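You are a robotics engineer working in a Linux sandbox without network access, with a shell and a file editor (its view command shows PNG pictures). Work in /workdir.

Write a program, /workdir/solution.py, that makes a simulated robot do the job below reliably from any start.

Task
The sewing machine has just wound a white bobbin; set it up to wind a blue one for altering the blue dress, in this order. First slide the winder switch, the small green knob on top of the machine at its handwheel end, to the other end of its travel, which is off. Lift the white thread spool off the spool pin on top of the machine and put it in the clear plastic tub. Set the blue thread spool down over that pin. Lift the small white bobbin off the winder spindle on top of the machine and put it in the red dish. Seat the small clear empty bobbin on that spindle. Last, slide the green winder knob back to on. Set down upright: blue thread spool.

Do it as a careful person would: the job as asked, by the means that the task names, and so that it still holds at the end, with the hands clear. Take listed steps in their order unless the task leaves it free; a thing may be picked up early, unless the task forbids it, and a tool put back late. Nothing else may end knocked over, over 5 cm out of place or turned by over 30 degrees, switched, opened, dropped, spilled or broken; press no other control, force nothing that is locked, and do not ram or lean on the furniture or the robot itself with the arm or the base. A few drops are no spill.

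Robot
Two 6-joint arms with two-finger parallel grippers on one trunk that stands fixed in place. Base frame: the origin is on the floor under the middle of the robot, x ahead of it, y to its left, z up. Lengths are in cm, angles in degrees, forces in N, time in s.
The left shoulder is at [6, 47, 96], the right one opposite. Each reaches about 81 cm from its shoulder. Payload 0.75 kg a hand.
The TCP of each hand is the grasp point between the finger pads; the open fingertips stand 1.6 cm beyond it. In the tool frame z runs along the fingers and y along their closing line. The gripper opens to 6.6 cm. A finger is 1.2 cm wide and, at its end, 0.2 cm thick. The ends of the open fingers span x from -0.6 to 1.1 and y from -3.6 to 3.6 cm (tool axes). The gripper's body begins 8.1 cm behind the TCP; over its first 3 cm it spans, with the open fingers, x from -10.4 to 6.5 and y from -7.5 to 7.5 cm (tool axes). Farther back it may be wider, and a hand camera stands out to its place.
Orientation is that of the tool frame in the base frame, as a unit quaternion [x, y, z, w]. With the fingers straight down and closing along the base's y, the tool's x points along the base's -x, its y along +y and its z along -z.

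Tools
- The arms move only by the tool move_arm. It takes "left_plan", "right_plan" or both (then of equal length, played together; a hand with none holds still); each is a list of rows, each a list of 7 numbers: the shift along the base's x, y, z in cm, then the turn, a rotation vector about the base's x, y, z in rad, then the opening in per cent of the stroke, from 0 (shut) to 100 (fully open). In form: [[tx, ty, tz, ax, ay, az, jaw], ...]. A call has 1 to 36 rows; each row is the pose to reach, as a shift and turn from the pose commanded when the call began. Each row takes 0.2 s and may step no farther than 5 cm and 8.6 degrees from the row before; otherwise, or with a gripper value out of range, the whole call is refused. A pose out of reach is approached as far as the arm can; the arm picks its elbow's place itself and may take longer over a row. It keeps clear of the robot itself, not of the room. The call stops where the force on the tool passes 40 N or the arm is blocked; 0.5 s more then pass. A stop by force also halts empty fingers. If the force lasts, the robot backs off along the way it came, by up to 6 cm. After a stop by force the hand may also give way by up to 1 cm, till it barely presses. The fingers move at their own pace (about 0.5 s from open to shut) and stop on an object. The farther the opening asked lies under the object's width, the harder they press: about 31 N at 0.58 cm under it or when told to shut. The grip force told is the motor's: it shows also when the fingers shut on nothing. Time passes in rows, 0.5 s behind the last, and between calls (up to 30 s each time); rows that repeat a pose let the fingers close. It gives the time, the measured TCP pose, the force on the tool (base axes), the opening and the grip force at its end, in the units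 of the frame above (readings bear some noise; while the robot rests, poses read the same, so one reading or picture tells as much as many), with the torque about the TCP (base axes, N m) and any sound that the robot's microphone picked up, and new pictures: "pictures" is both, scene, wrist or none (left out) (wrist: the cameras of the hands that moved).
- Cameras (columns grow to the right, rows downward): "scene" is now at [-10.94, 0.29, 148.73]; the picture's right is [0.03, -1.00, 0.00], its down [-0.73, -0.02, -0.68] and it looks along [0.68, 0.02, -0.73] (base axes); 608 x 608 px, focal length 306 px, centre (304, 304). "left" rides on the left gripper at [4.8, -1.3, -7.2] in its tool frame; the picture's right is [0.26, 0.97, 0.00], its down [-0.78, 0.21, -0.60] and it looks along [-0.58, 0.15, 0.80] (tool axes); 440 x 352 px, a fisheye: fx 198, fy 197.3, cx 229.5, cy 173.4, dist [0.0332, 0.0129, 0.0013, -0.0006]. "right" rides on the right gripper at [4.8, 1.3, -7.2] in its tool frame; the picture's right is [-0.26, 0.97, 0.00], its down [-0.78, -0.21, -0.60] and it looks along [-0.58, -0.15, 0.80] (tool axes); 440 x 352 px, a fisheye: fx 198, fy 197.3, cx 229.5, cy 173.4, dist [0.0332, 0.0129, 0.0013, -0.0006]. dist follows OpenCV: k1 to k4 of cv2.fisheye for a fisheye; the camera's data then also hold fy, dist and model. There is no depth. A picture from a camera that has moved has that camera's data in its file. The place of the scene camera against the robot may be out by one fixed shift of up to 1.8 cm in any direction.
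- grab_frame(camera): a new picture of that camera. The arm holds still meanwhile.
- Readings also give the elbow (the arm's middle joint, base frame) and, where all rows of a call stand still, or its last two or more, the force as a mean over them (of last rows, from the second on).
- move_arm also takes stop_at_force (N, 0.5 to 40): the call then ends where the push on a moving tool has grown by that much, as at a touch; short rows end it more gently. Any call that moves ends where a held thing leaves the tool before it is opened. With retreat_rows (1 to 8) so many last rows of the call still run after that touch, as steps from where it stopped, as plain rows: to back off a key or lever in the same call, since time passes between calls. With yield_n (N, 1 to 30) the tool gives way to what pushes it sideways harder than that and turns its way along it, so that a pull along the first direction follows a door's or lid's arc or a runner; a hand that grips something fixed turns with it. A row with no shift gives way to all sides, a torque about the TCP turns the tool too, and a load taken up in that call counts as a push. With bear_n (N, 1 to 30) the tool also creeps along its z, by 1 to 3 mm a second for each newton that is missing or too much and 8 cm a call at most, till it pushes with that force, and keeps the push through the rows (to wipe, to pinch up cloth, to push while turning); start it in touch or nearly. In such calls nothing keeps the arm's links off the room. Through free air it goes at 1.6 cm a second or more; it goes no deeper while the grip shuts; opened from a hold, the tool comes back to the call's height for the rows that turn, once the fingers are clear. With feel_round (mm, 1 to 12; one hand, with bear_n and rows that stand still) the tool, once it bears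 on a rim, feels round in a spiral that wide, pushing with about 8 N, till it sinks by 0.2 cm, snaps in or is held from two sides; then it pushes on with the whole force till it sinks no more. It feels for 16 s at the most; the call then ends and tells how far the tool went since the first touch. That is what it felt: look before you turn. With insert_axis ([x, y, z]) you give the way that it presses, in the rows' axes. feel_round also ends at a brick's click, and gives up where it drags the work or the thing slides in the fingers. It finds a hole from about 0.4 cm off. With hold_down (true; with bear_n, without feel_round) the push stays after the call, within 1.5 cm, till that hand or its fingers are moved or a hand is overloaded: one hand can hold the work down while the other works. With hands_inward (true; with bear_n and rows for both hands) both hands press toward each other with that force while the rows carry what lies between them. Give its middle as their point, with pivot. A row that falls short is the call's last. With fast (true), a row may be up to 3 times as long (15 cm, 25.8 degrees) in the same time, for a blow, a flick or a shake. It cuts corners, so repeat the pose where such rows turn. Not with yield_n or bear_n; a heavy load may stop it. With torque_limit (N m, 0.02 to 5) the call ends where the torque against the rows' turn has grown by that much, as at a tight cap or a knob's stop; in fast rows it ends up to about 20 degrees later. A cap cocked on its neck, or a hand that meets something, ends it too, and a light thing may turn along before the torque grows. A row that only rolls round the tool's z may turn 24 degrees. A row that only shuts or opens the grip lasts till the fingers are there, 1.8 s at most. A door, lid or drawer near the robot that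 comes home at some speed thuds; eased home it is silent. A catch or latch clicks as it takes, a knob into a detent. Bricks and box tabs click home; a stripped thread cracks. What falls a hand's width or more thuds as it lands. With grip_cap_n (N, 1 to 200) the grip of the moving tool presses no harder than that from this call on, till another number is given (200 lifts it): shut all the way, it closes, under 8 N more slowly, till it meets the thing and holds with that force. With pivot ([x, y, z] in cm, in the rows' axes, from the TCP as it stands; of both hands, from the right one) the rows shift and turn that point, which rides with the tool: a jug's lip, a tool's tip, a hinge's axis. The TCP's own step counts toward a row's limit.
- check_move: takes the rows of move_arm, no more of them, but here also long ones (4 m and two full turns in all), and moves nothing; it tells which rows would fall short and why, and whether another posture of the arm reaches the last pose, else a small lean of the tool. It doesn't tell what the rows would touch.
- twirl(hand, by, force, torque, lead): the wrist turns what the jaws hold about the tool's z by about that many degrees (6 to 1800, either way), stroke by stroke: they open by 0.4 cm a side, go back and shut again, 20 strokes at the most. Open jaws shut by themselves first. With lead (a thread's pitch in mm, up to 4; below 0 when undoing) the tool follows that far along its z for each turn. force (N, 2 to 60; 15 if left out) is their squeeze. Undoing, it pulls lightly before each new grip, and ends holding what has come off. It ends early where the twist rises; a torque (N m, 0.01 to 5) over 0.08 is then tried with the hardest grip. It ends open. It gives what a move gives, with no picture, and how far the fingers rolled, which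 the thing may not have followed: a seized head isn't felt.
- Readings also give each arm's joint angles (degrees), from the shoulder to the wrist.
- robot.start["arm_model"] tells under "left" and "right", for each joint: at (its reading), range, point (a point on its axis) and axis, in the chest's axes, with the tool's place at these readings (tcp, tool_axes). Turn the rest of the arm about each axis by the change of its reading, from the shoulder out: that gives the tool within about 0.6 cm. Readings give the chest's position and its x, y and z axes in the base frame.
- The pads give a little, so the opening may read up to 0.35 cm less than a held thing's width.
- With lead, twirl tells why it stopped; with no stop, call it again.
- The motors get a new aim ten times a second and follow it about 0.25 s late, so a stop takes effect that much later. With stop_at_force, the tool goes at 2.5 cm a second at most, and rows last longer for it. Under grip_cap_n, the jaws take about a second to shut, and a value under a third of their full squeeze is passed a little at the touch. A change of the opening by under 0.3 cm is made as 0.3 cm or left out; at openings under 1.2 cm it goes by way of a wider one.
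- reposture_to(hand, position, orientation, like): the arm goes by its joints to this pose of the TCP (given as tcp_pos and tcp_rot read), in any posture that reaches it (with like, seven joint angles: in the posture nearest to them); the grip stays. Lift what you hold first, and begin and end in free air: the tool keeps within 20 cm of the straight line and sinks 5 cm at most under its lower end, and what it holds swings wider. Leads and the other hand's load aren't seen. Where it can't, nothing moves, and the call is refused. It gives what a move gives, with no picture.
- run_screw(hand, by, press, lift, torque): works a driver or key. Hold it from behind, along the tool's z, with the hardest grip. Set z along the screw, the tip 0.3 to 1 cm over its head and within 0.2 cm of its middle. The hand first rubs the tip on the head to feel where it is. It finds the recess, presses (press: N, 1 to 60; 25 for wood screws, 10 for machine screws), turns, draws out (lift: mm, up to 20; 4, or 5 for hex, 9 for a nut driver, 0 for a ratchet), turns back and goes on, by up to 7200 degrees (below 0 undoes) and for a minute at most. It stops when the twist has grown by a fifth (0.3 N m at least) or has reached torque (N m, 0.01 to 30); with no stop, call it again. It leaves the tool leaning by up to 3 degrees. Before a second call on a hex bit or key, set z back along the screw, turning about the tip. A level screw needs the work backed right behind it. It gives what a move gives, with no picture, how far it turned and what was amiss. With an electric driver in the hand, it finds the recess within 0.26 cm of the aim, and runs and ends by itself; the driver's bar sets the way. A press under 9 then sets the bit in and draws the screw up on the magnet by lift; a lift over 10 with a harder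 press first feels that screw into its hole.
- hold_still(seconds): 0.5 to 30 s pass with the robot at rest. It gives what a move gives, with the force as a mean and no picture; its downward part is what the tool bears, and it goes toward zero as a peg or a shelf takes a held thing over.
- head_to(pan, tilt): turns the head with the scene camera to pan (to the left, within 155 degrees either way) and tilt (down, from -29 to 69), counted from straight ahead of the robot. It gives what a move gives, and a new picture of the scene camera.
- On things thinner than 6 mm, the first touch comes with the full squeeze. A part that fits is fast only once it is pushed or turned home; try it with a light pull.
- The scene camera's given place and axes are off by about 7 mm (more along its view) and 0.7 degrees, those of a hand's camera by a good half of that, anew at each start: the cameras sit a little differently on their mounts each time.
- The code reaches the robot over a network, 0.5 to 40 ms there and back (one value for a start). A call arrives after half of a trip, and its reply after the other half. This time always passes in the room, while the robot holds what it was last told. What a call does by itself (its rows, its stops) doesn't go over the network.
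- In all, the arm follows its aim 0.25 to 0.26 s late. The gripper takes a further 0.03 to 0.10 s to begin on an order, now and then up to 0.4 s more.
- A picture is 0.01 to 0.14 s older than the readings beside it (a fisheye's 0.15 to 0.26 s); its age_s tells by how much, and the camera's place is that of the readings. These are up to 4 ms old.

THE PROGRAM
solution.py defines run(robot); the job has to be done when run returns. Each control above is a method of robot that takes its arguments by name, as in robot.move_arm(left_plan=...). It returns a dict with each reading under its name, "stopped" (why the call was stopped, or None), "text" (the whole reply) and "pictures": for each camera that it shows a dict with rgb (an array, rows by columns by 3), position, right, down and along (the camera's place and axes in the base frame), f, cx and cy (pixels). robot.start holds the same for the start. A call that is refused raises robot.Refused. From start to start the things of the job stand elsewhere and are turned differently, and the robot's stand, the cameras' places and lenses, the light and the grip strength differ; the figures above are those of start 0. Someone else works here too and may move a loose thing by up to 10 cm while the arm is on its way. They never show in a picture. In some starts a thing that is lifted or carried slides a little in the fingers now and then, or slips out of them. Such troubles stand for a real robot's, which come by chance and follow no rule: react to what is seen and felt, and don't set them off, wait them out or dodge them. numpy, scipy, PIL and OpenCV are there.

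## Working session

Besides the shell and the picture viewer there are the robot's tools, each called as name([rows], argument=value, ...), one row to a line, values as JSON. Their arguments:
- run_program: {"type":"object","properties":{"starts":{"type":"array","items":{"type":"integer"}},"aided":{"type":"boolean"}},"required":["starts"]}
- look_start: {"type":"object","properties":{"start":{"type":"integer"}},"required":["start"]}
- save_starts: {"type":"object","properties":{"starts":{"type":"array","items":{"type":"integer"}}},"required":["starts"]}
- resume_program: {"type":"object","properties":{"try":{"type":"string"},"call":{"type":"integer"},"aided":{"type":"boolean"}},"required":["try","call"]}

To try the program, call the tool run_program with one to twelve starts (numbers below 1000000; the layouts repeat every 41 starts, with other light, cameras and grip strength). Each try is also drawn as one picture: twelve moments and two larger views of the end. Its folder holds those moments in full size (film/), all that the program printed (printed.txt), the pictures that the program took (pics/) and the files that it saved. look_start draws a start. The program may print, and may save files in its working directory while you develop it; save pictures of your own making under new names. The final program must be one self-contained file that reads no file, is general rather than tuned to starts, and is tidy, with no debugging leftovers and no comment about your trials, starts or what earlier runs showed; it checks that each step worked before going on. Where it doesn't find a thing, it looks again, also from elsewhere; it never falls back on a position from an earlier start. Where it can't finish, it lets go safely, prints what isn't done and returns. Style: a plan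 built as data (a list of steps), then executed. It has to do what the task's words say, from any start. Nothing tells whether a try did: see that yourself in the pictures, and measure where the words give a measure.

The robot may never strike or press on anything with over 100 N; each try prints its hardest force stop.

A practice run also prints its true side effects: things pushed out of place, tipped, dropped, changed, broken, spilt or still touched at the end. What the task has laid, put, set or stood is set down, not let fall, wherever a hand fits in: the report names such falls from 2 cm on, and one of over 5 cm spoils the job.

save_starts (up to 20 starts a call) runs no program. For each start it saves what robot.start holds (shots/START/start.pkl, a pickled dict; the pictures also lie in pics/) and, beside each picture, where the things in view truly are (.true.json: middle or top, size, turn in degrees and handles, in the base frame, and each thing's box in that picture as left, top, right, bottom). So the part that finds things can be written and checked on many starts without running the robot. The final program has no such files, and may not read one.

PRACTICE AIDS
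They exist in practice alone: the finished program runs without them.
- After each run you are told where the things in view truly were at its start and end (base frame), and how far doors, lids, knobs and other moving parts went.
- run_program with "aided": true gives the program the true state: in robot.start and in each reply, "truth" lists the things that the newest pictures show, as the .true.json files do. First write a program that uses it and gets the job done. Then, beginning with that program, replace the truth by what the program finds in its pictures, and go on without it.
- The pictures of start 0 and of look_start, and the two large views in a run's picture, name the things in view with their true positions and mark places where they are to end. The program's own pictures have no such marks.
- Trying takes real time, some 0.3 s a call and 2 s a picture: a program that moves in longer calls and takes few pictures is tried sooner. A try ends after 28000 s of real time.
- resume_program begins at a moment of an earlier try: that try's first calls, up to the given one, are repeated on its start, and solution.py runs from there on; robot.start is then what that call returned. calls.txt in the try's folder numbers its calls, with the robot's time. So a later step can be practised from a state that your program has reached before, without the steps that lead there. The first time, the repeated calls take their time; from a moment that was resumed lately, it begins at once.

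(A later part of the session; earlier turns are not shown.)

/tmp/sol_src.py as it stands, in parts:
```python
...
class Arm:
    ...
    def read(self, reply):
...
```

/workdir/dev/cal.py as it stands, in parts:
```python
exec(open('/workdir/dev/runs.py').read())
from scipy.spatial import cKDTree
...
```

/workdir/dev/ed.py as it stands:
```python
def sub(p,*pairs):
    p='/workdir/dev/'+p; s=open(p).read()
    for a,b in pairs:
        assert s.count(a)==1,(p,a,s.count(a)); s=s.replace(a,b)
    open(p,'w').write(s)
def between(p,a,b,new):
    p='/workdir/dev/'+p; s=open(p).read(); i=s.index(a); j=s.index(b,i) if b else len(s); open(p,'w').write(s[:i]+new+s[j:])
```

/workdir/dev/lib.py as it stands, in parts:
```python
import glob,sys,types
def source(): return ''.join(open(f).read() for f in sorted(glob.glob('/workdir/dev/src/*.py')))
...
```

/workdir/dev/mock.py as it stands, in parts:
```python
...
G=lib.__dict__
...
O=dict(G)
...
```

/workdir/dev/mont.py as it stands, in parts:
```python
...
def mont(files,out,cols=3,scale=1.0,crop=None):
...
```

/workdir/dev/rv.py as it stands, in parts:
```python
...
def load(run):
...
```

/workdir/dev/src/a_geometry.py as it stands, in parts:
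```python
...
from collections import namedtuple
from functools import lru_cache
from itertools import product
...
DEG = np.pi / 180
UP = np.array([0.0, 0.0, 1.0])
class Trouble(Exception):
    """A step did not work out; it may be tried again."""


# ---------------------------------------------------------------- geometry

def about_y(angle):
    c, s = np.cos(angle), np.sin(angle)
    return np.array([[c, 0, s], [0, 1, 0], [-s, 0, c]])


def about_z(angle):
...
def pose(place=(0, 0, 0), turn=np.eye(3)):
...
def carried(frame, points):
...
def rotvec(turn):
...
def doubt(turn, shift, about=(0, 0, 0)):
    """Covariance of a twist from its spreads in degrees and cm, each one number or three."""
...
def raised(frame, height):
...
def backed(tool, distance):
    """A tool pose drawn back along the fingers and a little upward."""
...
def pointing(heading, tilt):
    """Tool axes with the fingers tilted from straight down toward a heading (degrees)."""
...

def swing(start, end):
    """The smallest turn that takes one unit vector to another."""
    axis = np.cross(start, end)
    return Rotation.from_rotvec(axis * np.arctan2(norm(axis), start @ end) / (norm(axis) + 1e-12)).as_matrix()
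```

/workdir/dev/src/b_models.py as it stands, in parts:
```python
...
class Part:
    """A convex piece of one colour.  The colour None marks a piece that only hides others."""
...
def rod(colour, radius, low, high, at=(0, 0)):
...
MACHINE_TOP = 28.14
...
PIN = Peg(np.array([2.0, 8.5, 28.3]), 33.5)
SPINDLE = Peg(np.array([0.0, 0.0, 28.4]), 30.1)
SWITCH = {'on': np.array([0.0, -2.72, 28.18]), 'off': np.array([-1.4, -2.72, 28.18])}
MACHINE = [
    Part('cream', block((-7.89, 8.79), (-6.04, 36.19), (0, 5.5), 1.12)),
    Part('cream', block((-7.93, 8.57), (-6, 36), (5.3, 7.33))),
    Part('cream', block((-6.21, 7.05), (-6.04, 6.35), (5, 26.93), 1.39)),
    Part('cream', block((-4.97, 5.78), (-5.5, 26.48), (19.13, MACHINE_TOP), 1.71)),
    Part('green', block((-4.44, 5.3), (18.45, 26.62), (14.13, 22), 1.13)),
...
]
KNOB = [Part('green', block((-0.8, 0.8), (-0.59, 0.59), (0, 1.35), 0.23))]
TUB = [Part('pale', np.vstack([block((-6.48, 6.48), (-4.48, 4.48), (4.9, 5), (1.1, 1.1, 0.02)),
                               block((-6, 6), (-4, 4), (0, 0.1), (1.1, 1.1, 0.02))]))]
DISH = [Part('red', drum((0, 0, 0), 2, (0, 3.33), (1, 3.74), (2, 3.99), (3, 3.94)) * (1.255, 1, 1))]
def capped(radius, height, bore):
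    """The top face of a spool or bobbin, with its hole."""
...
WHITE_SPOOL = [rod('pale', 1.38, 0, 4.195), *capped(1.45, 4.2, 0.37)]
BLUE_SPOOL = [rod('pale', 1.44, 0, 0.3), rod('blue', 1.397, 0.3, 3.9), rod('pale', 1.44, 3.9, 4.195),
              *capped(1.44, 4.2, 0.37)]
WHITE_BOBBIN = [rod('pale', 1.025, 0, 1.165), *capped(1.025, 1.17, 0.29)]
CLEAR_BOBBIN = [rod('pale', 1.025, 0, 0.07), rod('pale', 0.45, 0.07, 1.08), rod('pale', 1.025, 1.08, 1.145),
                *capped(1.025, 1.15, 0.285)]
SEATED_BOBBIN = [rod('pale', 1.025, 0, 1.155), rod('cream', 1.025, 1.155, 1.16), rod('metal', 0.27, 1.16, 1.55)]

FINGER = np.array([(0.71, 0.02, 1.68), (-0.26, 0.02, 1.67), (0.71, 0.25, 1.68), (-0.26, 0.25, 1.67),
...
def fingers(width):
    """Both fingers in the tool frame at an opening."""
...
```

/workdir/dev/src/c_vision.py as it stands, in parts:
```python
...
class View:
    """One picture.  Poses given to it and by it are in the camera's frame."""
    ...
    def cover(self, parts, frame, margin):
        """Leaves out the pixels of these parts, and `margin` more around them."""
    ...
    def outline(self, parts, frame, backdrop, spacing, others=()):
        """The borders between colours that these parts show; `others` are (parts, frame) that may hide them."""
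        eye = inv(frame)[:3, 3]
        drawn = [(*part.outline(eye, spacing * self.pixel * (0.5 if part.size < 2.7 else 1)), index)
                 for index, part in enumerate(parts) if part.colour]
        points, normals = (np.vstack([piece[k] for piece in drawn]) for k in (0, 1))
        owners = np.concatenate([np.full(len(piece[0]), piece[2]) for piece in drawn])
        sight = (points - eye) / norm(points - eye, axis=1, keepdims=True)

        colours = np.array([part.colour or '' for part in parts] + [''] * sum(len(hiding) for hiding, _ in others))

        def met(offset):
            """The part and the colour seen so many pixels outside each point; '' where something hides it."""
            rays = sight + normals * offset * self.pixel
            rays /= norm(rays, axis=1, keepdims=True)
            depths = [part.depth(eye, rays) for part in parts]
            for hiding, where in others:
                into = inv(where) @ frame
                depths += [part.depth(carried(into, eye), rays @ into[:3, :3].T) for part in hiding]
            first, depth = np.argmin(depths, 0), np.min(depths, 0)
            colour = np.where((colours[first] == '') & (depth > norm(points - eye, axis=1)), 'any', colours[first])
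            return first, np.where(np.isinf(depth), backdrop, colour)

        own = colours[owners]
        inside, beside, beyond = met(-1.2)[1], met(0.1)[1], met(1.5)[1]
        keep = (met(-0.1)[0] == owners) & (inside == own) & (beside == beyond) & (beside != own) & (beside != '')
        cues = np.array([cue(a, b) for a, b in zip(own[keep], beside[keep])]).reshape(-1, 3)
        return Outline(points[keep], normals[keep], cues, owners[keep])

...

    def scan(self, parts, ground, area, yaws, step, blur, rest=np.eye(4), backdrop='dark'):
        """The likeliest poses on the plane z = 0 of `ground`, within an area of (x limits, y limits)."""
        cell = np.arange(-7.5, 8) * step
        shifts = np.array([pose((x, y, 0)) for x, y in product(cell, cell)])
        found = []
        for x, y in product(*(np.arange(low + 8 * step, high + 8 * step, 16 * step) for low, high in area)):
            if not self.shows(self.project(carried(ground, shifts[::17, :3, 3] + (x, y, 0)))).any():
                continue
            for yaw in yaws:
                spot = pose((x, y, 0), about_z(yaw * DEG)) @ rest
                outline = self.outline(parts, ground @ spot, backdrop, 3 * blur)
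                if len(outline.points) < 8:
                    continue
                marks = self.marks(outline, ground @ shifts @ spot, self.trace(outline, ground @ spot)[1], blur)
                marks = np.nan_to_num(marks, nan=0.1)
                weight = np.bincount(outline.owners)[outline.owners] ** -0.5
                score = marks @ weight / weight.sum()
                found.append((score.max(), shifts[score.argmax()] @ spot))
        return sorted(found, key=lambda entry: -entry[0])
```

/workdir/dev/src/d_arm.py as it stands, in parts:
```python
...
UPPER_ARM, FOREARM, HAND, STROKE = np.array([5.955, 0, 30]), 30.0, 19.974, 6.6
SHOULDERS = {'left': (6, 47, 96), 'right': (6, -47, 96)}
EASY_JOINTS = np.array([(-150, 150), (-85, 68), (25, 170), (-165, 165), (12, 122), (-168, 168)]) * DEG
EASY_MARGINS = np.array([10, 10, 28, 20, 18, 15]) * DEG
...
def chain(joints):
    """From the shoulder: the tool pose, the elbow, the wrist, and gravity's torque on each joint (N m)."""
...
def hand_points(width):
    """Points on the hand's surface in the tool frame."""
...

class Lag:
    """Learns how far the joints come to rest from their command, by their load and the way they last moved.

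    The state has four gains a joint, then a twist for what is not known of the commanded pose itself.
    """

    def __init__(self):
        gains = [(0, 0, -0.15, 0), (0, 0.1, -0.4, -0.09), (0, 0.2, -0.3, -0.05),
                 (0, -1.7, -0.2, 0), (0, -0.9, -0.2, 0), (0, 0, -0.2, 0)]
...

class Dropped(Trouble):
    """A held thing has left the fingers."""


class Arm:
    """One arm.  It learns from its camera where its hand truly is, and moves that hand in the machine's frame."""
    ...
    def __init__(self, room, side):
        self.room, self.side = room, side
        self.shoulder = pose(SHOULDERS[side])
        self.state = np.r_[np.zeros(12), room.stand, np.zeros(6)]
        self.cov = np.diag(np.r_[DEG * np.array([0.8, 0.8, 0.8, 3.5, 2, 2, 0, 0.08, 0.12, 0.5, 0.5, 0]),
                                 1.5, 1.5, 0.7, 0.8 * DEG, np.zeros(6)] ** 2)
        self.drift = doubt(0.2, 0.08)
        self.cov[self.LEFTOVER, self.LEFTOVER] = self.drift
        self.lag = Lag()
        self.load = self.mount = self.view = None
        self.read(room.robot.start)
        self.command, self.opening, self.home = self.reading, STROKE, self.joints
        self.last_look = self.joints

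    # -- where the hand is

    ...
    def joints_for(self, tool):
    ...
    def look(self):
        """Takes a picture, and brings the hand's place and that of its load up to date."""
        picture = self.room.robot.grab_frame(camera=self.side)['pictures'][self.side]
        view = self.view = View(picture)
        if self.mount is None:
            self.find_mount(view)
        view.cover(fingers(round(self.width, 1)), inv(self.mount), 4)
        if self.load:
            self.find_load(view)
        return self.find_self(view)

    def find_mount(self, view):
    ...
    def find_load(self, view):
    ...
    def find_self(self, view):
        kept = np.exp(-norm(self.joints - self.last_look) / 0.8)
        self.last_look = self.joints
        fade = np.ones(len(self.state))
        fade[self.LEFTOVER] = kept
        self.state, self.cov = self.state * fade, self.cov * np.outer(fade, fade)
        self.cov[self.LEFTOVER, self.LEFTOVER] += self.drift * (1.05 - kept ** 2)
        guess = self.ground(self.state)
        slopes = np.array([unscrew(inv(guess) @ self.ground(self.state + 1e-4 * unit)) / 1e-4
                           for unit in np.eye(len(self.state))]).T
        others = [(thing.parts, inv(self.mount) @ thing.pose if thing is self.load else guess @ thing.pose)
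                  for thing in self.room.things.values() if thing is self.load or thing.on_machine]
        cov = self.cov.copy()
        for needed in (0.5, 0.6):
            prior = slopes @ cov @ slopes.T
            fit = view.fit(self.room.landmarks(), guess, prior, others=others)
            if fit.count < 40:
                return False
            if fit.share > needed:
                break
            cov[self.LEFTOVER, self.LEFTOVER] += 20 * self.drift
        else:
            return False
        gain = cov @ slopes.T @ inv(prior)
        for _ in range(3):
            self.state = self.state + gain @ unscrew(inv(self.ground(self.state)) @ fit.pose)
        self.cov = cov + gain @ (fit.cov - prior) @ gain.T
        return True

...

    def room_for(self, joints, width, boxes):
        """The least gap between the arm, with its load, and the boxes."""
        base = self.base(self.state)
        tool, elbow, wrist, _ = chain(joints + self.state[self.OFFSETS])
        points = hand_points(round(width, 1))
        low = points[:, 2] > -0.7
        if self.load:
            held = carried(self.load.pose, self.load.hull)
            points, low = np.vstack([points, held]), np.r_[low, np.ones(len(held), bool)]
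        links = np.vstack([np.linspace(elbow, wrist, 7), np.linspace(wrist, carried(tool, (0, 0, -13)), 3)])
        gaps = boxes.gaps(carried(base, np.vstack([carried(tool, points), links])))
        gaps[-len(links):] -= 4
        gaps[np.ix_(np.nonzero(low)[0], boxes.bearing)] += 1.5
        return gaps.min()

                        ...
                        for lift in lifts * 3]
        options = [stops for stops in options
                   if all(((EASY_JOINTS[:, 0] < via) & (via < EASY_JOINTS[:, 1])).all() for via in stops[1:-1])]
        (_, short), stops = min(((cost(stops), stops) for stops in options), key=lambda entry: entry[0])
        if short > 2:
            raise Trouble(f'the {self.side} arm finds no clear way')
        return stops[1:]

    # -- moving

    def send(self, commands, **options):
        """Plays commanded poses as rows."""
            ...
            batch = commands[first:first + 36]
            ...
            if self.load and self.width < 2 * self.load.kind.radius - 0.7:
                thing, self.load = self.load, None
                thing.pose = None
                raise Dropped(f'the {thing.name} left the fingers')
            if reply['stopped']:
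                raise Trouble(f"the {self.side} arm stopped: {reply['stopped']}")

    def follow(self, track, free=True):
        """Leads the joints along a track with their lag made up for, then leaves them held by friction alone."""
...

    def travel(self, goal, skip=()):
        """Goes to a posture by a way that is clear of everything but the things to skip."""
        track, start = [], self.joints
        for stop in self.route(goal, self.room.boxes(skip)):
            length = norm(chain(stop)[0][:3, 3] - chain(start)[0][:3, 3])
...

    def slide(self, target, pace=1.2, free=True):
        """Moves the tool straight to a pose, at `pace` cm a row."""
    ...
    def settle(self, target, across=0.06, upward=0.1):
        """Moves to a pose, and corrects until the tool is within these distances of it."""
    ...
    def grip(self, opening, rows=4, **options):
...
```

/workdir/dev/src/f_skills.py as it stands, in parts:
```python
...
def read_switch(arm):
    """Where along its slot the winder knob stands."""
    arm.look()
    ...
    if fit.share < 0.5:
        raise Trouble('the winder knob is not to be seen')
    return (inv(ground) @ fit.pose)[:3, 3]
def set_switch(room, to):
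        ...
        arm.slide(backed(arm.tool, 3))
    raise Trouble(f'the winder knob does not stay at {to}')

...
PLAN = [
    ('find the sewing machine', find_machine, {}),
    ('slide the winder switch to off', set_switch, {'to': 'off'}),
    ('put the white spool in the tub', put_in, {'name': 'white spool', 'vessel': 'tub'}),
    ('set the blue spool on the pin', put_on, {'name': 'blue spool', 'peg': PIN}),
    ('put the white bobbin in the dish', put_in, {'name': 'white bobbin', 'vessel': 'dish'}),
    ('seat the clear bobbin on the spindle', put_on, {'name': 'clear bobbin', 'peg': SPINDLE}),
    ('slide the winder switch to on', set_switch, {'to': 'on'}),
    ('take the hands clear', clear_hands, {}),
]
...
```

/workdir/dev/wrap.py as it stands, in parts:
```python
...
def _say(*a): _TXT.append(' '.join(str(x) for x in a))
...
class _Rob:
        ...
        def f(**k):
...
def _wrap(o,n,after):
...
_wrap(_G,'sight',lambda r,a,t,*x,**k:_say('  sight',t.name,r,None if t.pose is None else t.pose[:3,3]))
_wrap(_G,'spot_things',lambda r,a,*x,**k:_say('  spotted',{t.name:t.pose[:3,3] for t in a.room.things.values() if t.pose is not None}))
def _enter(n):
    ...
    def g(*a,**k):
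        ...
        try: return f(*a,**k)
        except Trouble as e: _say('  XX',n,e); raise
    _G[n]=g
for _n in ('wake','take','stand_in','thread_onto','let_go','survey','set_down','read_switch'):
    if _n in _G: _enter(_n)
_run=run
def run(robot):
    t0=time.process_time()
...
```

View /tmp/m.png

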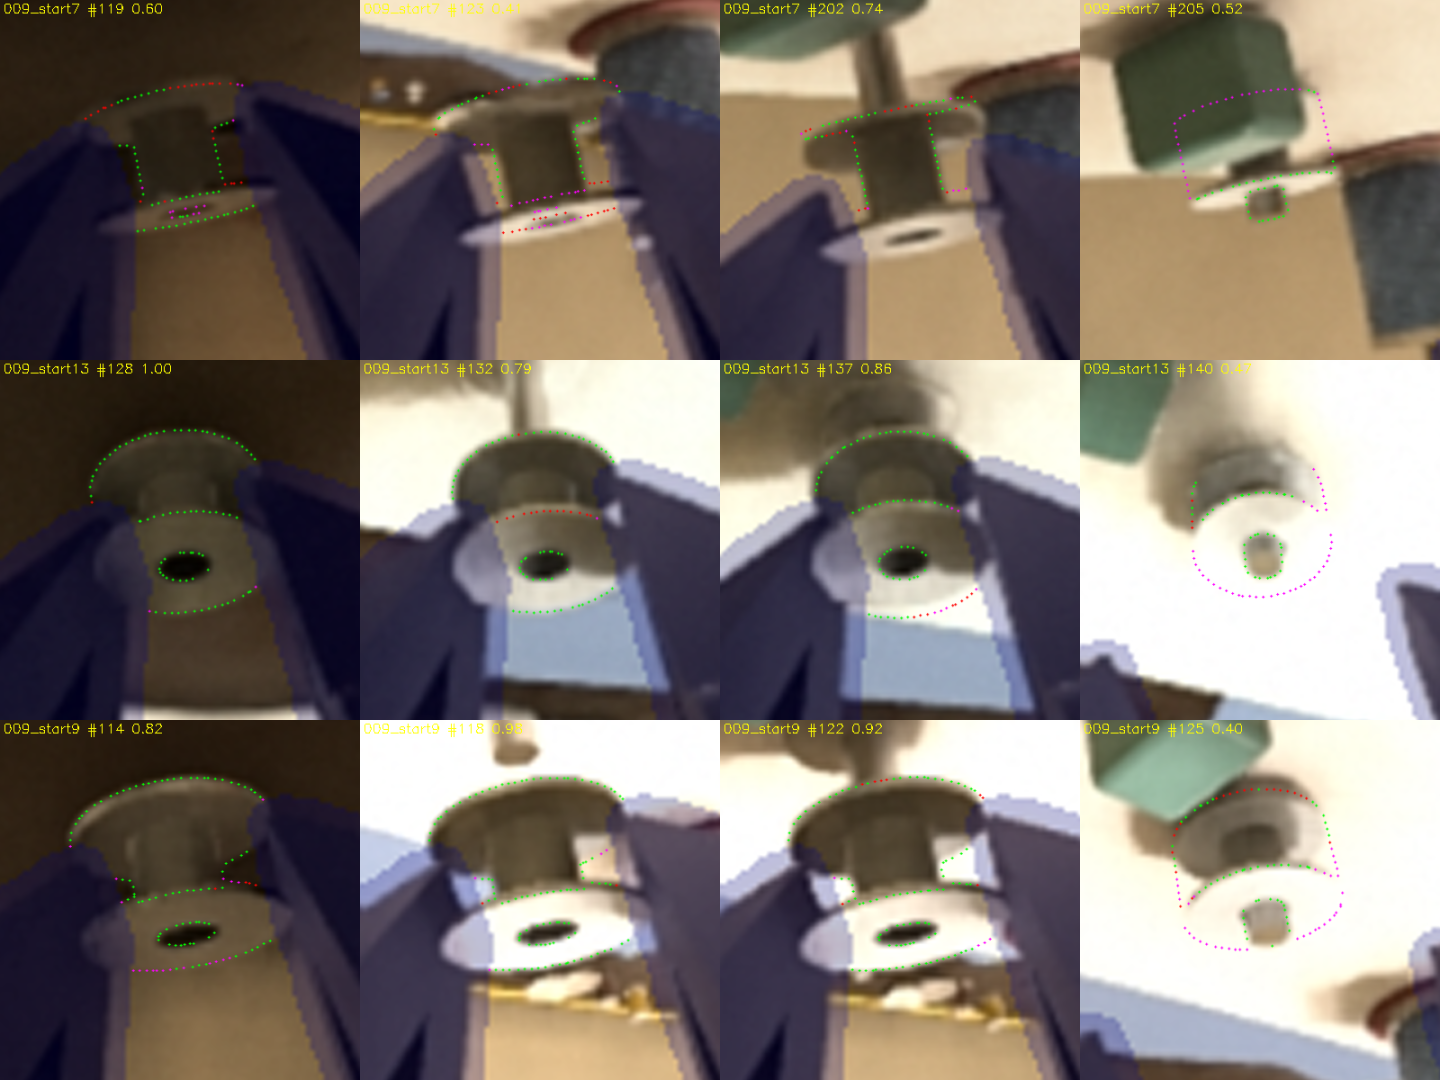

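```bash
cd /workdir/dev; cat > sl.py <<'E'
import sys,re,numpy as np
for r in sys.argv[1:]:
    last=None; out=[]; mv=''
    for l in open(r+'/log.txt'):
        if l.startswith('== take'): last=None; first=True
        m=re.match(r'  [lr] call(\d+) t\d+ n(\d+)( C)?',l)
        if m: mv+=('C' if m[3] else 'f')+m[2]; call=m[1]
        m=re.search(r'load (\w+ \w+) grip \[([^]]*)\] tilt (\S+)',l)
        if m:
            g=np.r_[np.array(m[2].split(),float),float(m[3])]
            if last is None: last=np.r_[{'spool':[.25,0,.9],'bobbin':[.5,0,1.55]}[m[1].split()[1]],g[3]]
            d=g-last
            if np.linalg.norm(d[:3])>.3 or abs(d[3])>4: out.append(f'{m[1]}@{call}({mv[-9:]}) {d[0]:.1f},{d[2]:.1f},{d[3]:.0f}')
            last=g; mv=''
    print(r.split('/')[-1],'; '.join(out[:6]))
E
python sl.py ../runs/00[789]*
```

```text
007_start4 
008_start0 
008_start1 
008_start15 
008_start2 clear bobbin@186(C6) -0.0,0.5,9
008_start3 
008_start6 white spool@55(f8C5) -0.1,0.4,5
009_start10 
009_start11 
009_start12 
009_start13 white spool@48(0f6f5f3f4) -0.2,-0.3,0; clear bobbin@147(2f2f2f2C5) -0.1,0.0,-7
009_start14 
009_start16 
009_start5 
009_start7 clear bobbin@135(4f2f2f2f4) 0.2,-0.3,0; clear bobbin@138(f38) 0.4,-0.2,9; clear bobbin@142(f4f2f2) -0.2,0.6,8; clear bobbin@153(2f2f2f2C6) -0.2,0.0,-10; clear bobbin@200(f2f2f2) 0.2,0.1,-5; clear bobbin@202(C5) 0.2,-0.2,4
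009_start8 
009_start9 white spool@56(f8C5) -0.8,-0.1,10
```

```bash
cd /workdir/dev; cat > /tmp/a.py <<'E'
exec(open('/workdir/dev/runs.py').read())
ims=[]
for run,c0 in [('009_start10',66),('009_start12',65),('009_start14',40)]:
    L,F=load(run); cs=[i for i in range(c0,len(L)) if L[i][0]=='grab_frame'][:3 if c0>50 else 1]
    for c in cs:
        p=list(L[c][2]['pictures'].values())[0]; im=np.ascontiguousarray(p['rgb'][:,:,::-1]); cv2.putText(im,f'{run} {c}',(3,345),0,.5,(0,255,255),1); ims.append(im)
mont(ims,'/tmp/m.png',3,1)
E
python /tmp/a.py; grep -A14 'XX take' ../runs/009_start12/log.txt | grep blue | cut -c1-100;  grep 'sight blue' ../runs/009_start10/log.txt
```

```text
  XX take the blue spool is no longer where it was
== survey call67 ['right', 'blue spool']
    fit#70 call69 pale/blue/pale/lit/dark share 0.28 n 36 moved [-0.   -0.03  0.  ] [ 0. -0. -0.]
    fit#71 call69 pale/blue/pale/lit/dark share 0.16 n 38 moved [0.15 0.07 0.  ] [0. 0. 0.]
    fit#72 call69 pale/blue/pale/lit/dark share 0.32 n 38 moved [ 0.01  0.05 -0.  ] [-0.  0.  0.]
    fit#73 call69 pale/blue/pale/lit/dark share 0.24 n 38 moved [ 0.   -0.03  0.  ] [ 0. -0. -0.]
  sight blue spool False [ -2.51 -11.36  -0.  ]
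  sight blue spool True [-12.75 -11.46  -0.08]
  sight blue spool True [-12.73 -11.39  -0.09]
  sight blue spool True [-12.76 -11.37  -0.1 ]
  sight blue spool True [ 2.05  8.49 28.3 ]
```

View /tmp/m.png

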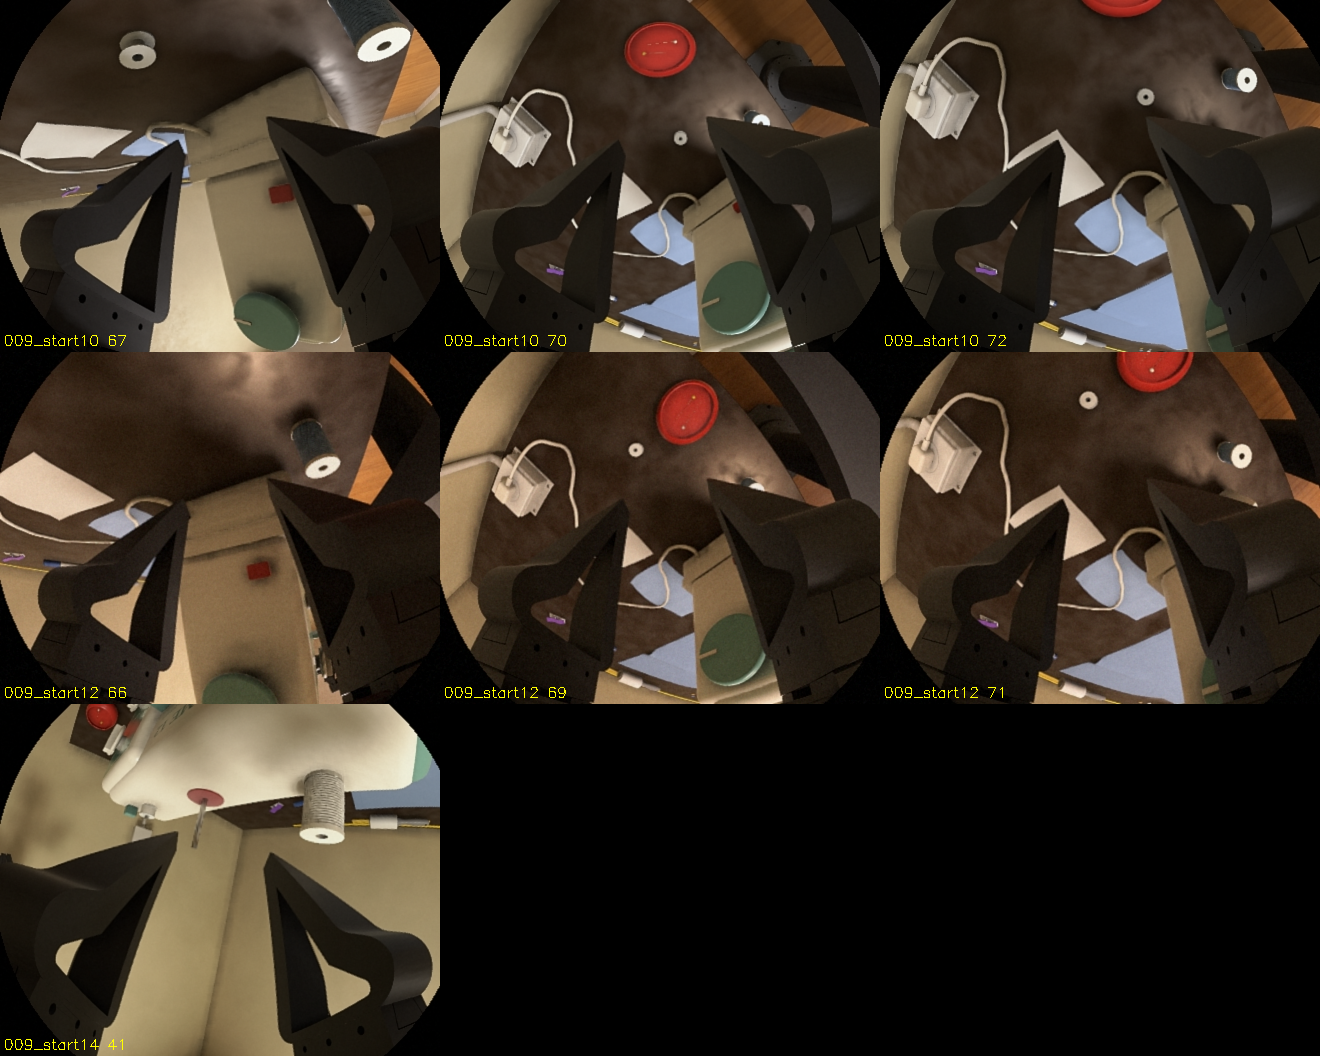

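```bash
cd /workdir/dev; cp -r src src_v1; python - <<'E'
from ed import *
between('src/a_geometry.py','\n\ndef swing(',None,'\n\n')
sub('src/b_models.py',
("SEATED_BOBBIN = [rod('pale', 1.025, 0, 1.155), rod('cream', 1.025, 1.155, 1.16), rod('metal', 0.27, 1.16, 1.55)]\n",""),
("""CLEAR_BOBBIN = [rod('pale', 1.025, 0, 0.07), rod('pale', 0.45, 0.07, 1.08), rod('pale', 1.025, 1.08, 1.145),
                *capped(1.025, 1.15, 0.285)]""","""CLEAR_BOBBIN = [rod('pale', 1.018, 0, 0.07), rod('pale', 0.45, 0.07, 1.07), rod('pale', 1.018, 1.07, 1.138),
                *capped(1.018, 1.143, 0.285)]"""),
("KNOB = [","HOUSING = MACHINE[:10]\nKNOB = ["))
between('src/c_vision.py',"        def met(offset):","        cues = np.array([cue","""        def met(offset):
            \"\"\"The part and the colour seen so many pixels outside each point; '' where something hides it.\"\"\"
            rays = sight + normals * offset * self.pixel
            rays /= norm(rays, axis=1, keepdims=True)
            depths = [part.depth(eye, rays) for part in parts]
            for hiding, where in others:
                into = inv(where) @ frame
                depths += [part.depth(carried(into, eye), rays @ into[:3, :3].T) for part in hiding]
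            first, depth = np.argmin(depths, 0), np.min(depths, 0)
            colour = np.where((colours[first] == '') & (depth > norm(points - eye, axis=1)), 'other', colours[first])
            return first, np.where(np.isinf(depth), backdrop, colour)

        own = colours[owners]
        inside, beside, beyond = met(-1.2)[1], met(0.1)[1], met(1.5)[1]
        keep = (met(-0.1)[0] == owners) & (inside == own) & (beside == beyond) & (beside != own) & (beside != '')
        keep &= (own != 'lit') | ~np.isin(beside, ('other', 'cream'))
""")
sub('src/d_arm.py',
("""            self.find_load(view)
        return""","""            self.find_load(view)
            view.cover(self.load.parts, inv(self.mount) @ self.load.pose, 2)
        return"""),
("""        others = [(thing.parts, inv(self.mount) @ thing.pose if thing is self.load else guess @ thing.pose)
                  for thing in self.room.things.values() if thing is self.load or thing.on_machine]
""","""        others = [(thing.parts, guess @ thing.pose) for thing in self.room.placed() if thing.on_machine]
"""),
("""                thing, self.load = self.load, None
                thing.pose = None
""","""                thing, self.load = self.load, None
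                thing.pose = self.tool @ thing.pose
                thing.lose()
"""))
between('src/d_arm.py',"    def room_for(","    # -- moving",'''    def gaps(self, joints, width, boxes):
        """The gap between the arm, with its load, and each of the boxes."""
        tool, elbow, wrist, _ = chain(joints + self.state[self.OFFSETS])
        points = hand_points(round(width, 1))
        low = points[:, 2] > -0.7
        if self.load:
            held = carried(self.load.pose, self.load.hull)
            points, low = np.vstack([points, held]), np.r_[low, np.ones(len(held), bool)]
        links = np.vstack([np.linspace(elbow, wrist, 7), np.linspace(wrist, carried(tool, (0, 0, -13)), 3)])
        gaps = boxes.gaps(carried(self.base(self.state), np.vstack([carried(tool, points), links])))
        gaps[-len(links):] -= 4
        gaps[np.ix_(np.nonzero(low)[0], boxes.bearing)] += 1.5
        return gaps.min(0)

    def ease(self, tools, width, boxes):
        """How well the arm can take all these poses: 1 is with ease, below 0 not at all."""
        postures = np.array([self.joints_for(tool) for tool in tools])
        ease = (np.minimum(postures - EASY_JOINTS[:, 0], EASY_JOINTS[:, 1] - postures) / EASY_MARGINS).min()
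        if ease < 0 or np.abs(np.diff(postures, axis=0)).max(initial=0) > 60 * DEG:
            return min(ease, -0.01)
        return min(ease, 1, *((self.gaps(joints, width, boxes).min() - 0.3) / 1.2 for joints in postures))

    def route(self, goal):
        """Postures that lead to the goal.  The farther the hand is from both ends, the wider it keeps of things."""
        width, boxes = max(self.width, self.opening), self.room.boxes()
        ends = [(chain(joints)[0][:3, 3], self.gaps(joints, width, boxes)) for joints in (self.joints, goal)]

        def clear(joints, care):
            place = chain(joints)[0][:3, 3]
            wanted = [gaps - 0.3 + 0.25 * care * norm(place - end) for end, gaps in ends]
            return (self.gaps(joints, width, boxes) > np.min([care * boxes.margins, *wanted], 0)).all()

        for care in (1, 0.6, 0.3):
            stops = find_path(self.joints, goal, partial(clear, care=care))
            if stops:
                return stops
        raise Trouble(f'the {self.side} arm finds no clear way')

''')
sub('src/d_arm.py',("class Lag:",'''def find_path(start, goal, clear):
    """Stops on a way between two postures that is clear all along, found by growing a tree from each."""
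    def open_between(a, b):
        return all(clear(joints) for joints in np.linspace(a, b, 3 + int(np.abs(b - a).max() / (2 * DEG)))[1:])

    def nearest(tree, joints):
        return min(tree, key=lambda branch: norm(branch[-1] - joints))

    if open_between(start, goal):
        return [goal]
    trees, dice = ([[start]], [[goal]]), np.random.default_rng(0)
    for turn in range(500):
        spread = np.array([10, 20, 25, 20, 20, 20]) * DEG
        aim = np.clip(start + (goal - start) * dice.random() + spread * dice.normal(size=6), *EASY_JOINTS.T)
        branch = nearest(trees[turn % 2], aim)
        tip = branch[-1] + (aim - branch[-1]) * min(1, dice.uniform(5, 30) * DEG / norm(aim - branch[-1]))
        if not open_between(branch[-1], tip):
            continue
        trees[turn % 2].append(branch + [tip])
        other = nearest(trees[1 - turn % 2], tip)
        if open_between(tip, other[-1]):
            path = (branch + [tip] + other[::-1])[::-1 if turn % 2 else 1]
            stops = [0]
            while stops[-1] < len(path) - 1:
                onward = range(len(path) - 1, stops[-1] + 1, -1)
                stops.append(next((k for k in onward if open_between(path[stops[-1]], path[k])), stops[-1] + 1))
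            return [path[k] for k in stops[1:]]
    return None


class Lag:'''),
('''    def travel(self, goal, skip=()):
        """Goes to a posture by a way that is clear of everything but the things to skip."""''','''    def travel(self, goal):
        """Goes to a posture by a clear way."""'''),
("self.route(goal, self.room.boxes(skip))","self.route(goal)"))
sub('src/a_geometry.py',("from functools import lru_cache","from functools import lru_cache, partial"))
E
cat > src/e_room.py <<'E'
# ---------------------------------------------------------------- the room

# `pad` is the point between the fingers (tool frame) that goes to the thing's axis at `grip` above its foot.
# `tilts` are the angles between the fingers and that axis; beyond `steepest` the camera can't tell how it is held.
Kind = namedtuple('Kind', 'radius height pad grip opening tilts steepest peg')
SPOOL = Kind(1.43, 4.2, np.array([0.25, 0, 0.9]), 3.0, 4.4, range(30, 71, 5), 60, PIN)
BOBBIN = Kind(1.025, 1.15, np.array([0.5, 0, 1.55]), 0.35, 3.6, range(20, 66, 5), 35, SPINDLE)
KNOB_KIND = Kind(0.8, 1.35, np.array([0.4, 0, 1.4]), 0.55, 3.4, range(15, 56, 5), 55, None)

# A level place where things may be: its height, its x and y limits, and how it looks behind them.
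Surface = namedtuple('Surface', 'level area backdrop')
TABLE = Surface(0.0, ((-18, 18), (-46, 92)), 'dark')
BED = Surface(7.33, ((-8, 8), (7, 36)), 'cream')
TOP = Surface(MACHINE_TOP, ((-4.5, 5.5), (-5, 27)), 'cream')

TABLE_HEIGHT = 76.0
RIGHT_OF_MACHINE, LEFT_OF_MACHINE = np.array([-3.0, -19, 0]), np.array([-6.0, 62, 0])


class Thing:
    """A loose thing.  Its pose is that of its foot: in the tool frame while held, and None while not known.

    `hint` is where a search for it begins.  A vessel has no kind, but the height of its `floor`.
    """

    def __init__(self, name, parts, kind=None, peg=None, hint=None, floor=None):
        self.name, self.parts, self.kind, self.peg, self.hint, self.floor = name, parts, kind, peg, hint, floor
        self.pose = pose(peg.seat) if peg else None
        self.hull = np.vstack([part.points[::4] for part in parts])

    @property
    def upright(self):
        return self.pose[2, 2] > 0.7

    @property
    def on_machine(self):
        return self.pose[2, 3] > BED.level - 2

    def lose(self):
        self.hint, self.pose, self.peg = self.pose[:3, 3], None, None

    def shape(self, upright, peg=None):
        """The parts to look for when it stands, lies or sits on a peg."""
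        if upright and not peg:
            return self.parts
        *body, top, hole = self.parts
        if peg:
            return [*body, top, rod('metal', 0.26, top.middle[2], peg.tip - peg.seat[2] - 0.12)]
        return [*body, hole, Part('dark', hole.points - hole.middle - 0.003 * UP)]

    def holds(self, place):
        """Whether a place is well inside this vessel."""
        x, y, z = carried(inv(self.pose), place)
        rim = self.hull[:, 2].max()
        return z < rim + 1.5 and (self.parts[0].planes @ (x, y, rim - 1, 1)).max() < -0.9


class Boxes:
    """Obstacles, each as (pose, low corner, high corner, whether things are stood on it, margin in passing)."""

    def __init__(self, entries):
        frames, lows, highs, bearing, self.margins = (np.array(column) for column in zip(*entries))
        self.into, self.middles, self.halves = inv(frames), (lows + highs) / 2, (highs - lows) / 2
        self.bearing = np.nonzero(bearing)[0]

    def gaps(self, points):
        local = points @ np.swapaxes(self.into[:, :3, :3], 1, 2) + (self.into[:, :3, 3] - self.middles)[:, None]
        out = np.abs(local) - self.halves[:, None]
        return (norm(np.maximum(out, 0), axis=2) + np.minimum(out.max(2), 0)).T


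class Room:
    """What is known of the machine, the things and the arms."""

    def __init__(self, robot):
        self.robot, self.arms = robot, {}
        self.stand = self.machine_in_scene = self.switch = None
        self.things = {thing.name: thing for thing in (
            Thing('tub', TUB, hint=LEFT_OF_MACHINE, floor=0.4),
            Thing('dish', DISH, hint=RIGHT_OF_MACHINE, floor=2.35),
            Thing('white spool', WHITE_SPOOL, SPOOL, PIN),
            Thing('blue spool', BLUE_SPOOL, SPOOL, hint=RIGHT_OF_MACHINE),
            Thing('white bobbin', WHITE_BOBBIN, BOBBIN, SPINDLE),
            Thing('clear bobbin', CLEAR_BOBBIN, BOBBIN, hint=RIGHT_OF_MACHINE))}

    def holder(self, thing):
        return next((arm for arm in self.arms.values() if arm.load is thing), None)

    def placed(self):
        """The things whose place is known and that no hand holds."""
        return [thing for thing in self.things.values() if thing.pose is not None and not self.holder(thing)]

    def surfaces(self):
        floors = [Surface(vessel.floor, np.add.outer(vessel.pose[:2, 3], (-6, 6)), vessel.parts[0].colour)
                  for vessel in self.placed() if vessel.floor]
        return [*floors, TABLE, BED, TOP]

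    def surface_under(self, place):
        vessel = next((thing for thing in self.placed() if thing.floor and thing.holds(place)), None)
        if vessel:
            return Surface(vessel.floor, None, vessel.parts[0].colour)
        for surface in (TOP, BED):
            low, high = np.transpose(surface.area)
            if place[2] > surface.level - 1 and ((low < place[:2]) & (place[:2] < high)).all():
                return surface
        return TABLE

    def landmarks(self):
        if self.switch:
            return MACHINE + [Part('green', KNOB[0].points + SWITCH[self.switch])]
        return MACHINE + [Part(None, np.vstack([KNOB[0].points + end for end in SWITCH.values()]))]

    def boxes(self, things=(), spots=()):
        """The obstacles, without these things and without what stands on the machine at these spots."""
        here, base = np.eye(4), inv(pose(self.stand[:3], about_z(self.stand[3])))
        table, wall = ((-18, -47, -5), (60, 130, 0)), ((-100, -70, -80), (100, -49, 100))
        trunk = (-40, -57, 0), (14, 57, 91.5)
        entries = [(here, *table, True, 8), (here, *wall, False, 3.5), (base, *trunk, False, 3.5)]
        for part in self.landmarks():
            low, high = part.points.min(0), part.points.max(0)
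            if low[2] < 28 or all(norm(part.middle[:2] - spot[:2]) > 0.8 for spot in spots):
                bearing = any(abs(high[2] - surface.level) < 0.6 for surface in (TOP, BED))
                entries.append((here, low, high, bearing, 3.5))
        for thing in self.placed():
            low, high = thing.hull.min(0), thing.hull.max(0)
            if thing.name == 'tub':
                for axis, side in product((0, 1), (-1, 1)):
                    wall = np.array([low, high])
                    wall[:, axis] = np.sort(side * (high[axis] - np.array([0, 0.3])))
                    entries.append((thing.pose, *wall, False, 3.5))
            elif thing not in things:
                entries.append((thing.pose, low, high - UP * (0.5 if thing.floor else 0), bool(thing.floor), 3.5))
        return Boxes(entries)


E
rm src/f_skills.py; cat > src/f_finding.py <<'E'
# ---------------------------------------------------------------- choosing poses

HEADINGS = range(-120, 161, 10)


def rank(arm, options, width, boxes):
    """The merit and the result of the best of some (dislike, tool poses, result)."""
    best = -np.inf, None
    for dislike, tools, result in sorted(options, key=lambda option: option[0]):
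        if 1 - dislike <= best[0]:
            break
        ease = arm.ease(tools, width, boxes)
        if ease >= 0 and ease - dislike > best[0]:
            best = ease - dislike, result
    return best


def choose(arm, options, width, spots=()):
    result = rank(arm, options, width, arm.room.boxes(spots=spots))[1]
    if result is None:
        raise Trouble(f'the {arm.side} hand has no room there')
    return result


def twist(arm, tool):
    """How many degrees a tool pose is turned to the left of the way from the shoulder to it."""
    away, across = tool[:3, 3] - arm.base(arm.state)[:3, 3], tool[:3, 1]
    return np.arctan2(-away[:2] @ across[:2], away[0] * across[1] - away[1] * across[0]) / DEG


def arms_by_distance(room, place):
    return sorted(room.arms.values(), key=lambda arm: norm(arm.base(arm.state)[:2, 3] - place[:2]))


def rest(arm):
    """Takes an arm back to where it began."""
    if norm(arm.joints - arm.home) > 0.1:
        arm.travel(arm.home)


def use(arm):
    """Takes the other arm out of the way.  Before its first job, an arm finds its camera's mount and the machine."""
    for other in arm.room.arms.values():
        if other is not arm:
            rest(other)
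    if arm.awake:
        return
    arm.grip(STROKE, rows=1)
    for place, (turn, tilt) in product(FIRST_LOOKS[arm.side], ((10, 42), (-15, 50))):
        tools = {(heading, lean): pose(place, pointing(heading, lean))
                 for heading, lean in product(HEADINGS, (35, 42, 50, 58))}
        options = [(abs(twist(arm, tool) - turn) / 100 + abs(lean - tilt) / 50, [tool], tool)
                   for (_, lean), tool in tools.items()]
        with suppress(Trouble):
            arm.travel(arm.joints_for(choose(arm, options, STROKE)))
            arm.awake = arm.look()
        if arm.awake:
            return
    raise Trouble(f'the {arm.side} hand does not see the machine')


# ---------------------------------------------------------------- finding things

FIRST_LOOKS = {'right': ((-7, -10, 37), (-9, -17, 36), (-12, -4, 38)),
               'left': ((-8, 22, 37), (-11, 27, 37), (-14, 30, 37))}
LOOKOUTS = np.array([*product((-11, 4), (-34, -16, 46, 64, 80), [0]), *product([-13], (-2, 14, 30), [0]),
                     (-3, 20, BED.level), (0, 2, TOP.level), (0, 18, TOP.level)])
EYE, GAZE = np.array([4.8, 0, -7.2]), np.array([-0.15, 0, 0.99])


def scene_views(room):
    """Scene pictures: the first as the head stands, further ones from other angles."""
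    yield View(room.robot.grab_frame(camera='scene')['pictures']['scene'])
    for pan, tilt in ((-20, 45), (-50, 45), (20, 45), (0, 35)):
        yield View(room.robot.head_to(pan=pan, tilt=tilt)['pictures']['scene'])


def find_machine(room):
    for view in scene_views(room):
        ground = inv(view.camera) @ pose((0, 0, TABLE_HEIGHT))
        likely = view.scan(MACHINE, ground, ((20, 80), (-100, 50)), range(-70, 71, 10), 1.8, 5, 'any')
        fits = [view.fit(MACHINE, ground @ spot, doubt((0.7, 0.7, 5), (1.5, 1.5, 1))) for spot in likely[:8]]
        fit = max((fit for fit in fits if fit.count > 100), key=lambda fit: fit.share, default=None)
        if fit and fit.share > 0.42:
            machine = room.machine_in_scene = view.camera @ fit.pose
            room.stand = np.r_[machine[:2, 3], TABLE_HEIGHT, rotvec(machine)[2]]
            room.arms = {side: Arm(room, side) for side in SHOULDERS}
            return
    raise Trouble('the sewing machine is not to be seen')


def in_sight(eye, place):
    """Whether the machine leaves the view of a place free."""
    ray = (place - eye)[None] / norm(place - eye)
    return all(part.depth(eye, ray)[0] > norm(place - eye) for part in HOUSING)


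def fit_thing(view, ground, thing, frame, peg, backdrop, shift, rise):
    """Fits a thing near a pose in the machine's frame, which it may leave by about `shift` and `rise`."""
    upright = frame[2, 2] > 0.7
    turn = 0 if upright and thing.kind else min(5 + 5 * shift, 10)
    into = np.kron(np.eye(2), frame[:3, :3].T)
    cov = into @ doubt((0, 0, turn), (shift, shift, rise)) @ into.T
    hiding = HOUSING + [Part(None, KNOB[0].points + end) for end in SWITCH.values()]
    fit = view.fit(thing.shape(upright, peg), ground @ frame, cov,
                   'any' if backdrop == 'cream' else backdrop, [(hiding, ground)])
    return fit._replace(pose=inv(ground) @ fit.pose, share=fit.share * min(fit.count / 22, 1))


def sight(arm, thing, shift, rise):
    """Fits a thing near its known pose in the arm's last picture; tells whether it is there."""
    backdrop = arm.room.surface_under(thing.pose[:3, 3]).backdrop if thing.kind else 'any'
    fit = fit_thing(arm.view, arm.ground(arm.state), thing, thing.pose, thing.peg, backdrop, shift, rise)
    if fit.share > 0.5:
        thing.pose = fit.pose
    return fit.share > 0.5


def spot(room, view, ground, thing, around, reach, fallen):
    """Searches a picture for a thing near a place; if it may have `fallen`, also on its peg and on its side."""
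    eye, kind, found = inv(ground)[:3, 3], thing.kind, []
    step = kind.radius / 5.5 if kind else 0.7
    blur = int(np.clip(0.8 * step / view.pixel / norm(around - eye), 2, 6))
    stances = [(np.eye(4), [0] if kind else range(0, 180, 15))]
    if kind and fallen:
        stances.append((pose((-kind.height / 2, 0, kind.radius), about_y(90 * DEG)), range(0, 180, 20)))
        if norm(kind.peg.seat - around) < reach and all(other.peg is not kind.peg for other in room.placed()):
            found.append((fit_thing(view, ground, thing, pose(kind.peg.seat), kind.peg, 'any', 0.1, 0.1), kind.peg))
    for surface, (stance, yaws) in product(room.surfaces() if kind and fallen else [TABLE], stances):
        area = np.clip(np.add.outer(around[:2], (-reach, reach)).T, *np.transpose(surface.area)).T
        if abs(surface.level - around[2]) > 10:
            continue
        level = pose(UP * surface.level)
        parts = thing.shape(stance[2, 2] > 0.7)
        likely = [level @ frame for frame in view.scan(parts, ground @ level, area, yaws, step, blur,
                                                       surface.backdrop, stance)[:20]]
        likely = [frame for frame in likely if in_sight(eye, carried(frame, UP * 0.6) + UP * 0.4)
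                  and (not kind or room.surface_under(frame[:3, 3]).level == surface.level)]
        found += [(fit_thing(view, ground, thing, frame, None, surface.backdrop, max(step, 0.3), 0.05), None)
                  for frame in likely[:4]]
    fit, peg = max(found, key=lambda entry: entry[0].share + (0.15 if entry[1] else 0), default=(None, None))
    if fit and fit.share > (0.55 if peg else 0.7):
        thing.pose, thing.peg = fit.pose, peg


def look_at(arm, place, turn):
    """Points a hand's camera at a place, with the hand turned by about `turn` degrees."""
    options = []
    for heading, tilt, distance in product(HEADINGS, (0, 15, 30, 45, 58), (31, 25, 19)):
        axes = pointing(heading, tilt)
        eye = place - distance * axes @ GAZE
        tool = pose(eye - axes @ EYE, axes)
        if in_sight(eye, place + UP):
            options.append((abs(twist(arm, tool) - turn) / 100 + tilt / 80 + (31 - distance) / 40, [tool], tool))
    tool = choose(arm, options, STROKE)
    use(arm)
    if not arm.load:
        arm.opening = STROKE
    arm.travel(arm.joints_for(tool))
    arm.look()


def search(room, thing):
    """Looks for a thing from one place after another, beginning where it was last."""
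    fallen = thing.hint is not RIGHT_OF_MACHINE
    start = np.r_[thing.hint[:2], room.surface_under(thing.hint).level]
    if thing.name == 'tub':
        rest(arms_by_distance(room, start)[0])
        for view in scene_views(room):
            ground = view.fit(MACHINE, inv(view.camera) @ room.machine_in_scene, doubt(1, 1)).pose
            spot(room, view, ground, thing, start, 28, False)
            if thing.pose is not None:
                return
    outlooks = [(start, 20), (start, -25)] + [(place, turn) for turn in (10, -30) for place in LOOKOUTS]
    for count, (place, turn) in enumerate(sorted(outlooks, key=lambda outlook: (
            norm((outlook[0] - start) * (1, 1, 0.3 if start[2] > outlook[0][2] else 2)) + abs(outlook[1]) / 3))):
        arm = arms_by_distance(room, place)[0]
        try:
            look_at(arm, place, turn)
        except Dropped:
            raise
        except Trouble:
            continue
        ground = arm.ground(arm.state)
        unseen = [other for other in room.things.values()
                  if other.pose is None and other.hint is RIGHT_OF_MACHINE and other is not thing]
        for other in [*unseen, thing] if thing.pose is None else unseen:
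            view = copy(arm.view)
            for known in room.placed():
                if not (known.floor and other is thing and fallen):
                    view.cover(known.parts, ground @ known.pose, 2)
            if other is thing or norm(place - RIGHT_OF_MACHINE) < 25:
                spot(room, view, ground, other, place, 19, other is thing and (fallen or count > 2))
        if thing.pose is not None and (fallen or count > 1 or all(other.pose is not None for other in unseen)):
            return
    if thing.pose is None:
        raise Lost(f'the {thing.name} is not to be seen')


E
cat > src/g_handling.py <<'E'
# ---------------------------------------------------------------- handling

# Where a thing is to stand: places to choose from, how far it may lean, how high the hand comes and goes,
# and the peg that it goes over.
Berth = namedtuple('Berth', 'places leans hover rise peg', defaults=[None])


def peg_berth(peg):
    return Berth([peg.seat], (0,), peg.tip - peg.seat[2] + 1.5, 0, peg)


def vessel_berth(vessel):
    if vessel.name == 'tub':
        spots = [(0, 0), (1.5, 0), (-1.5, 0), (0, 0.8), (0, -0.8), (3, 0), (-3, 0)]
        return Berth([carried(vessel.pose, (x, y, vessel.floor)) for x, y in spots], (0, 7, 14, 20), 7, 4)
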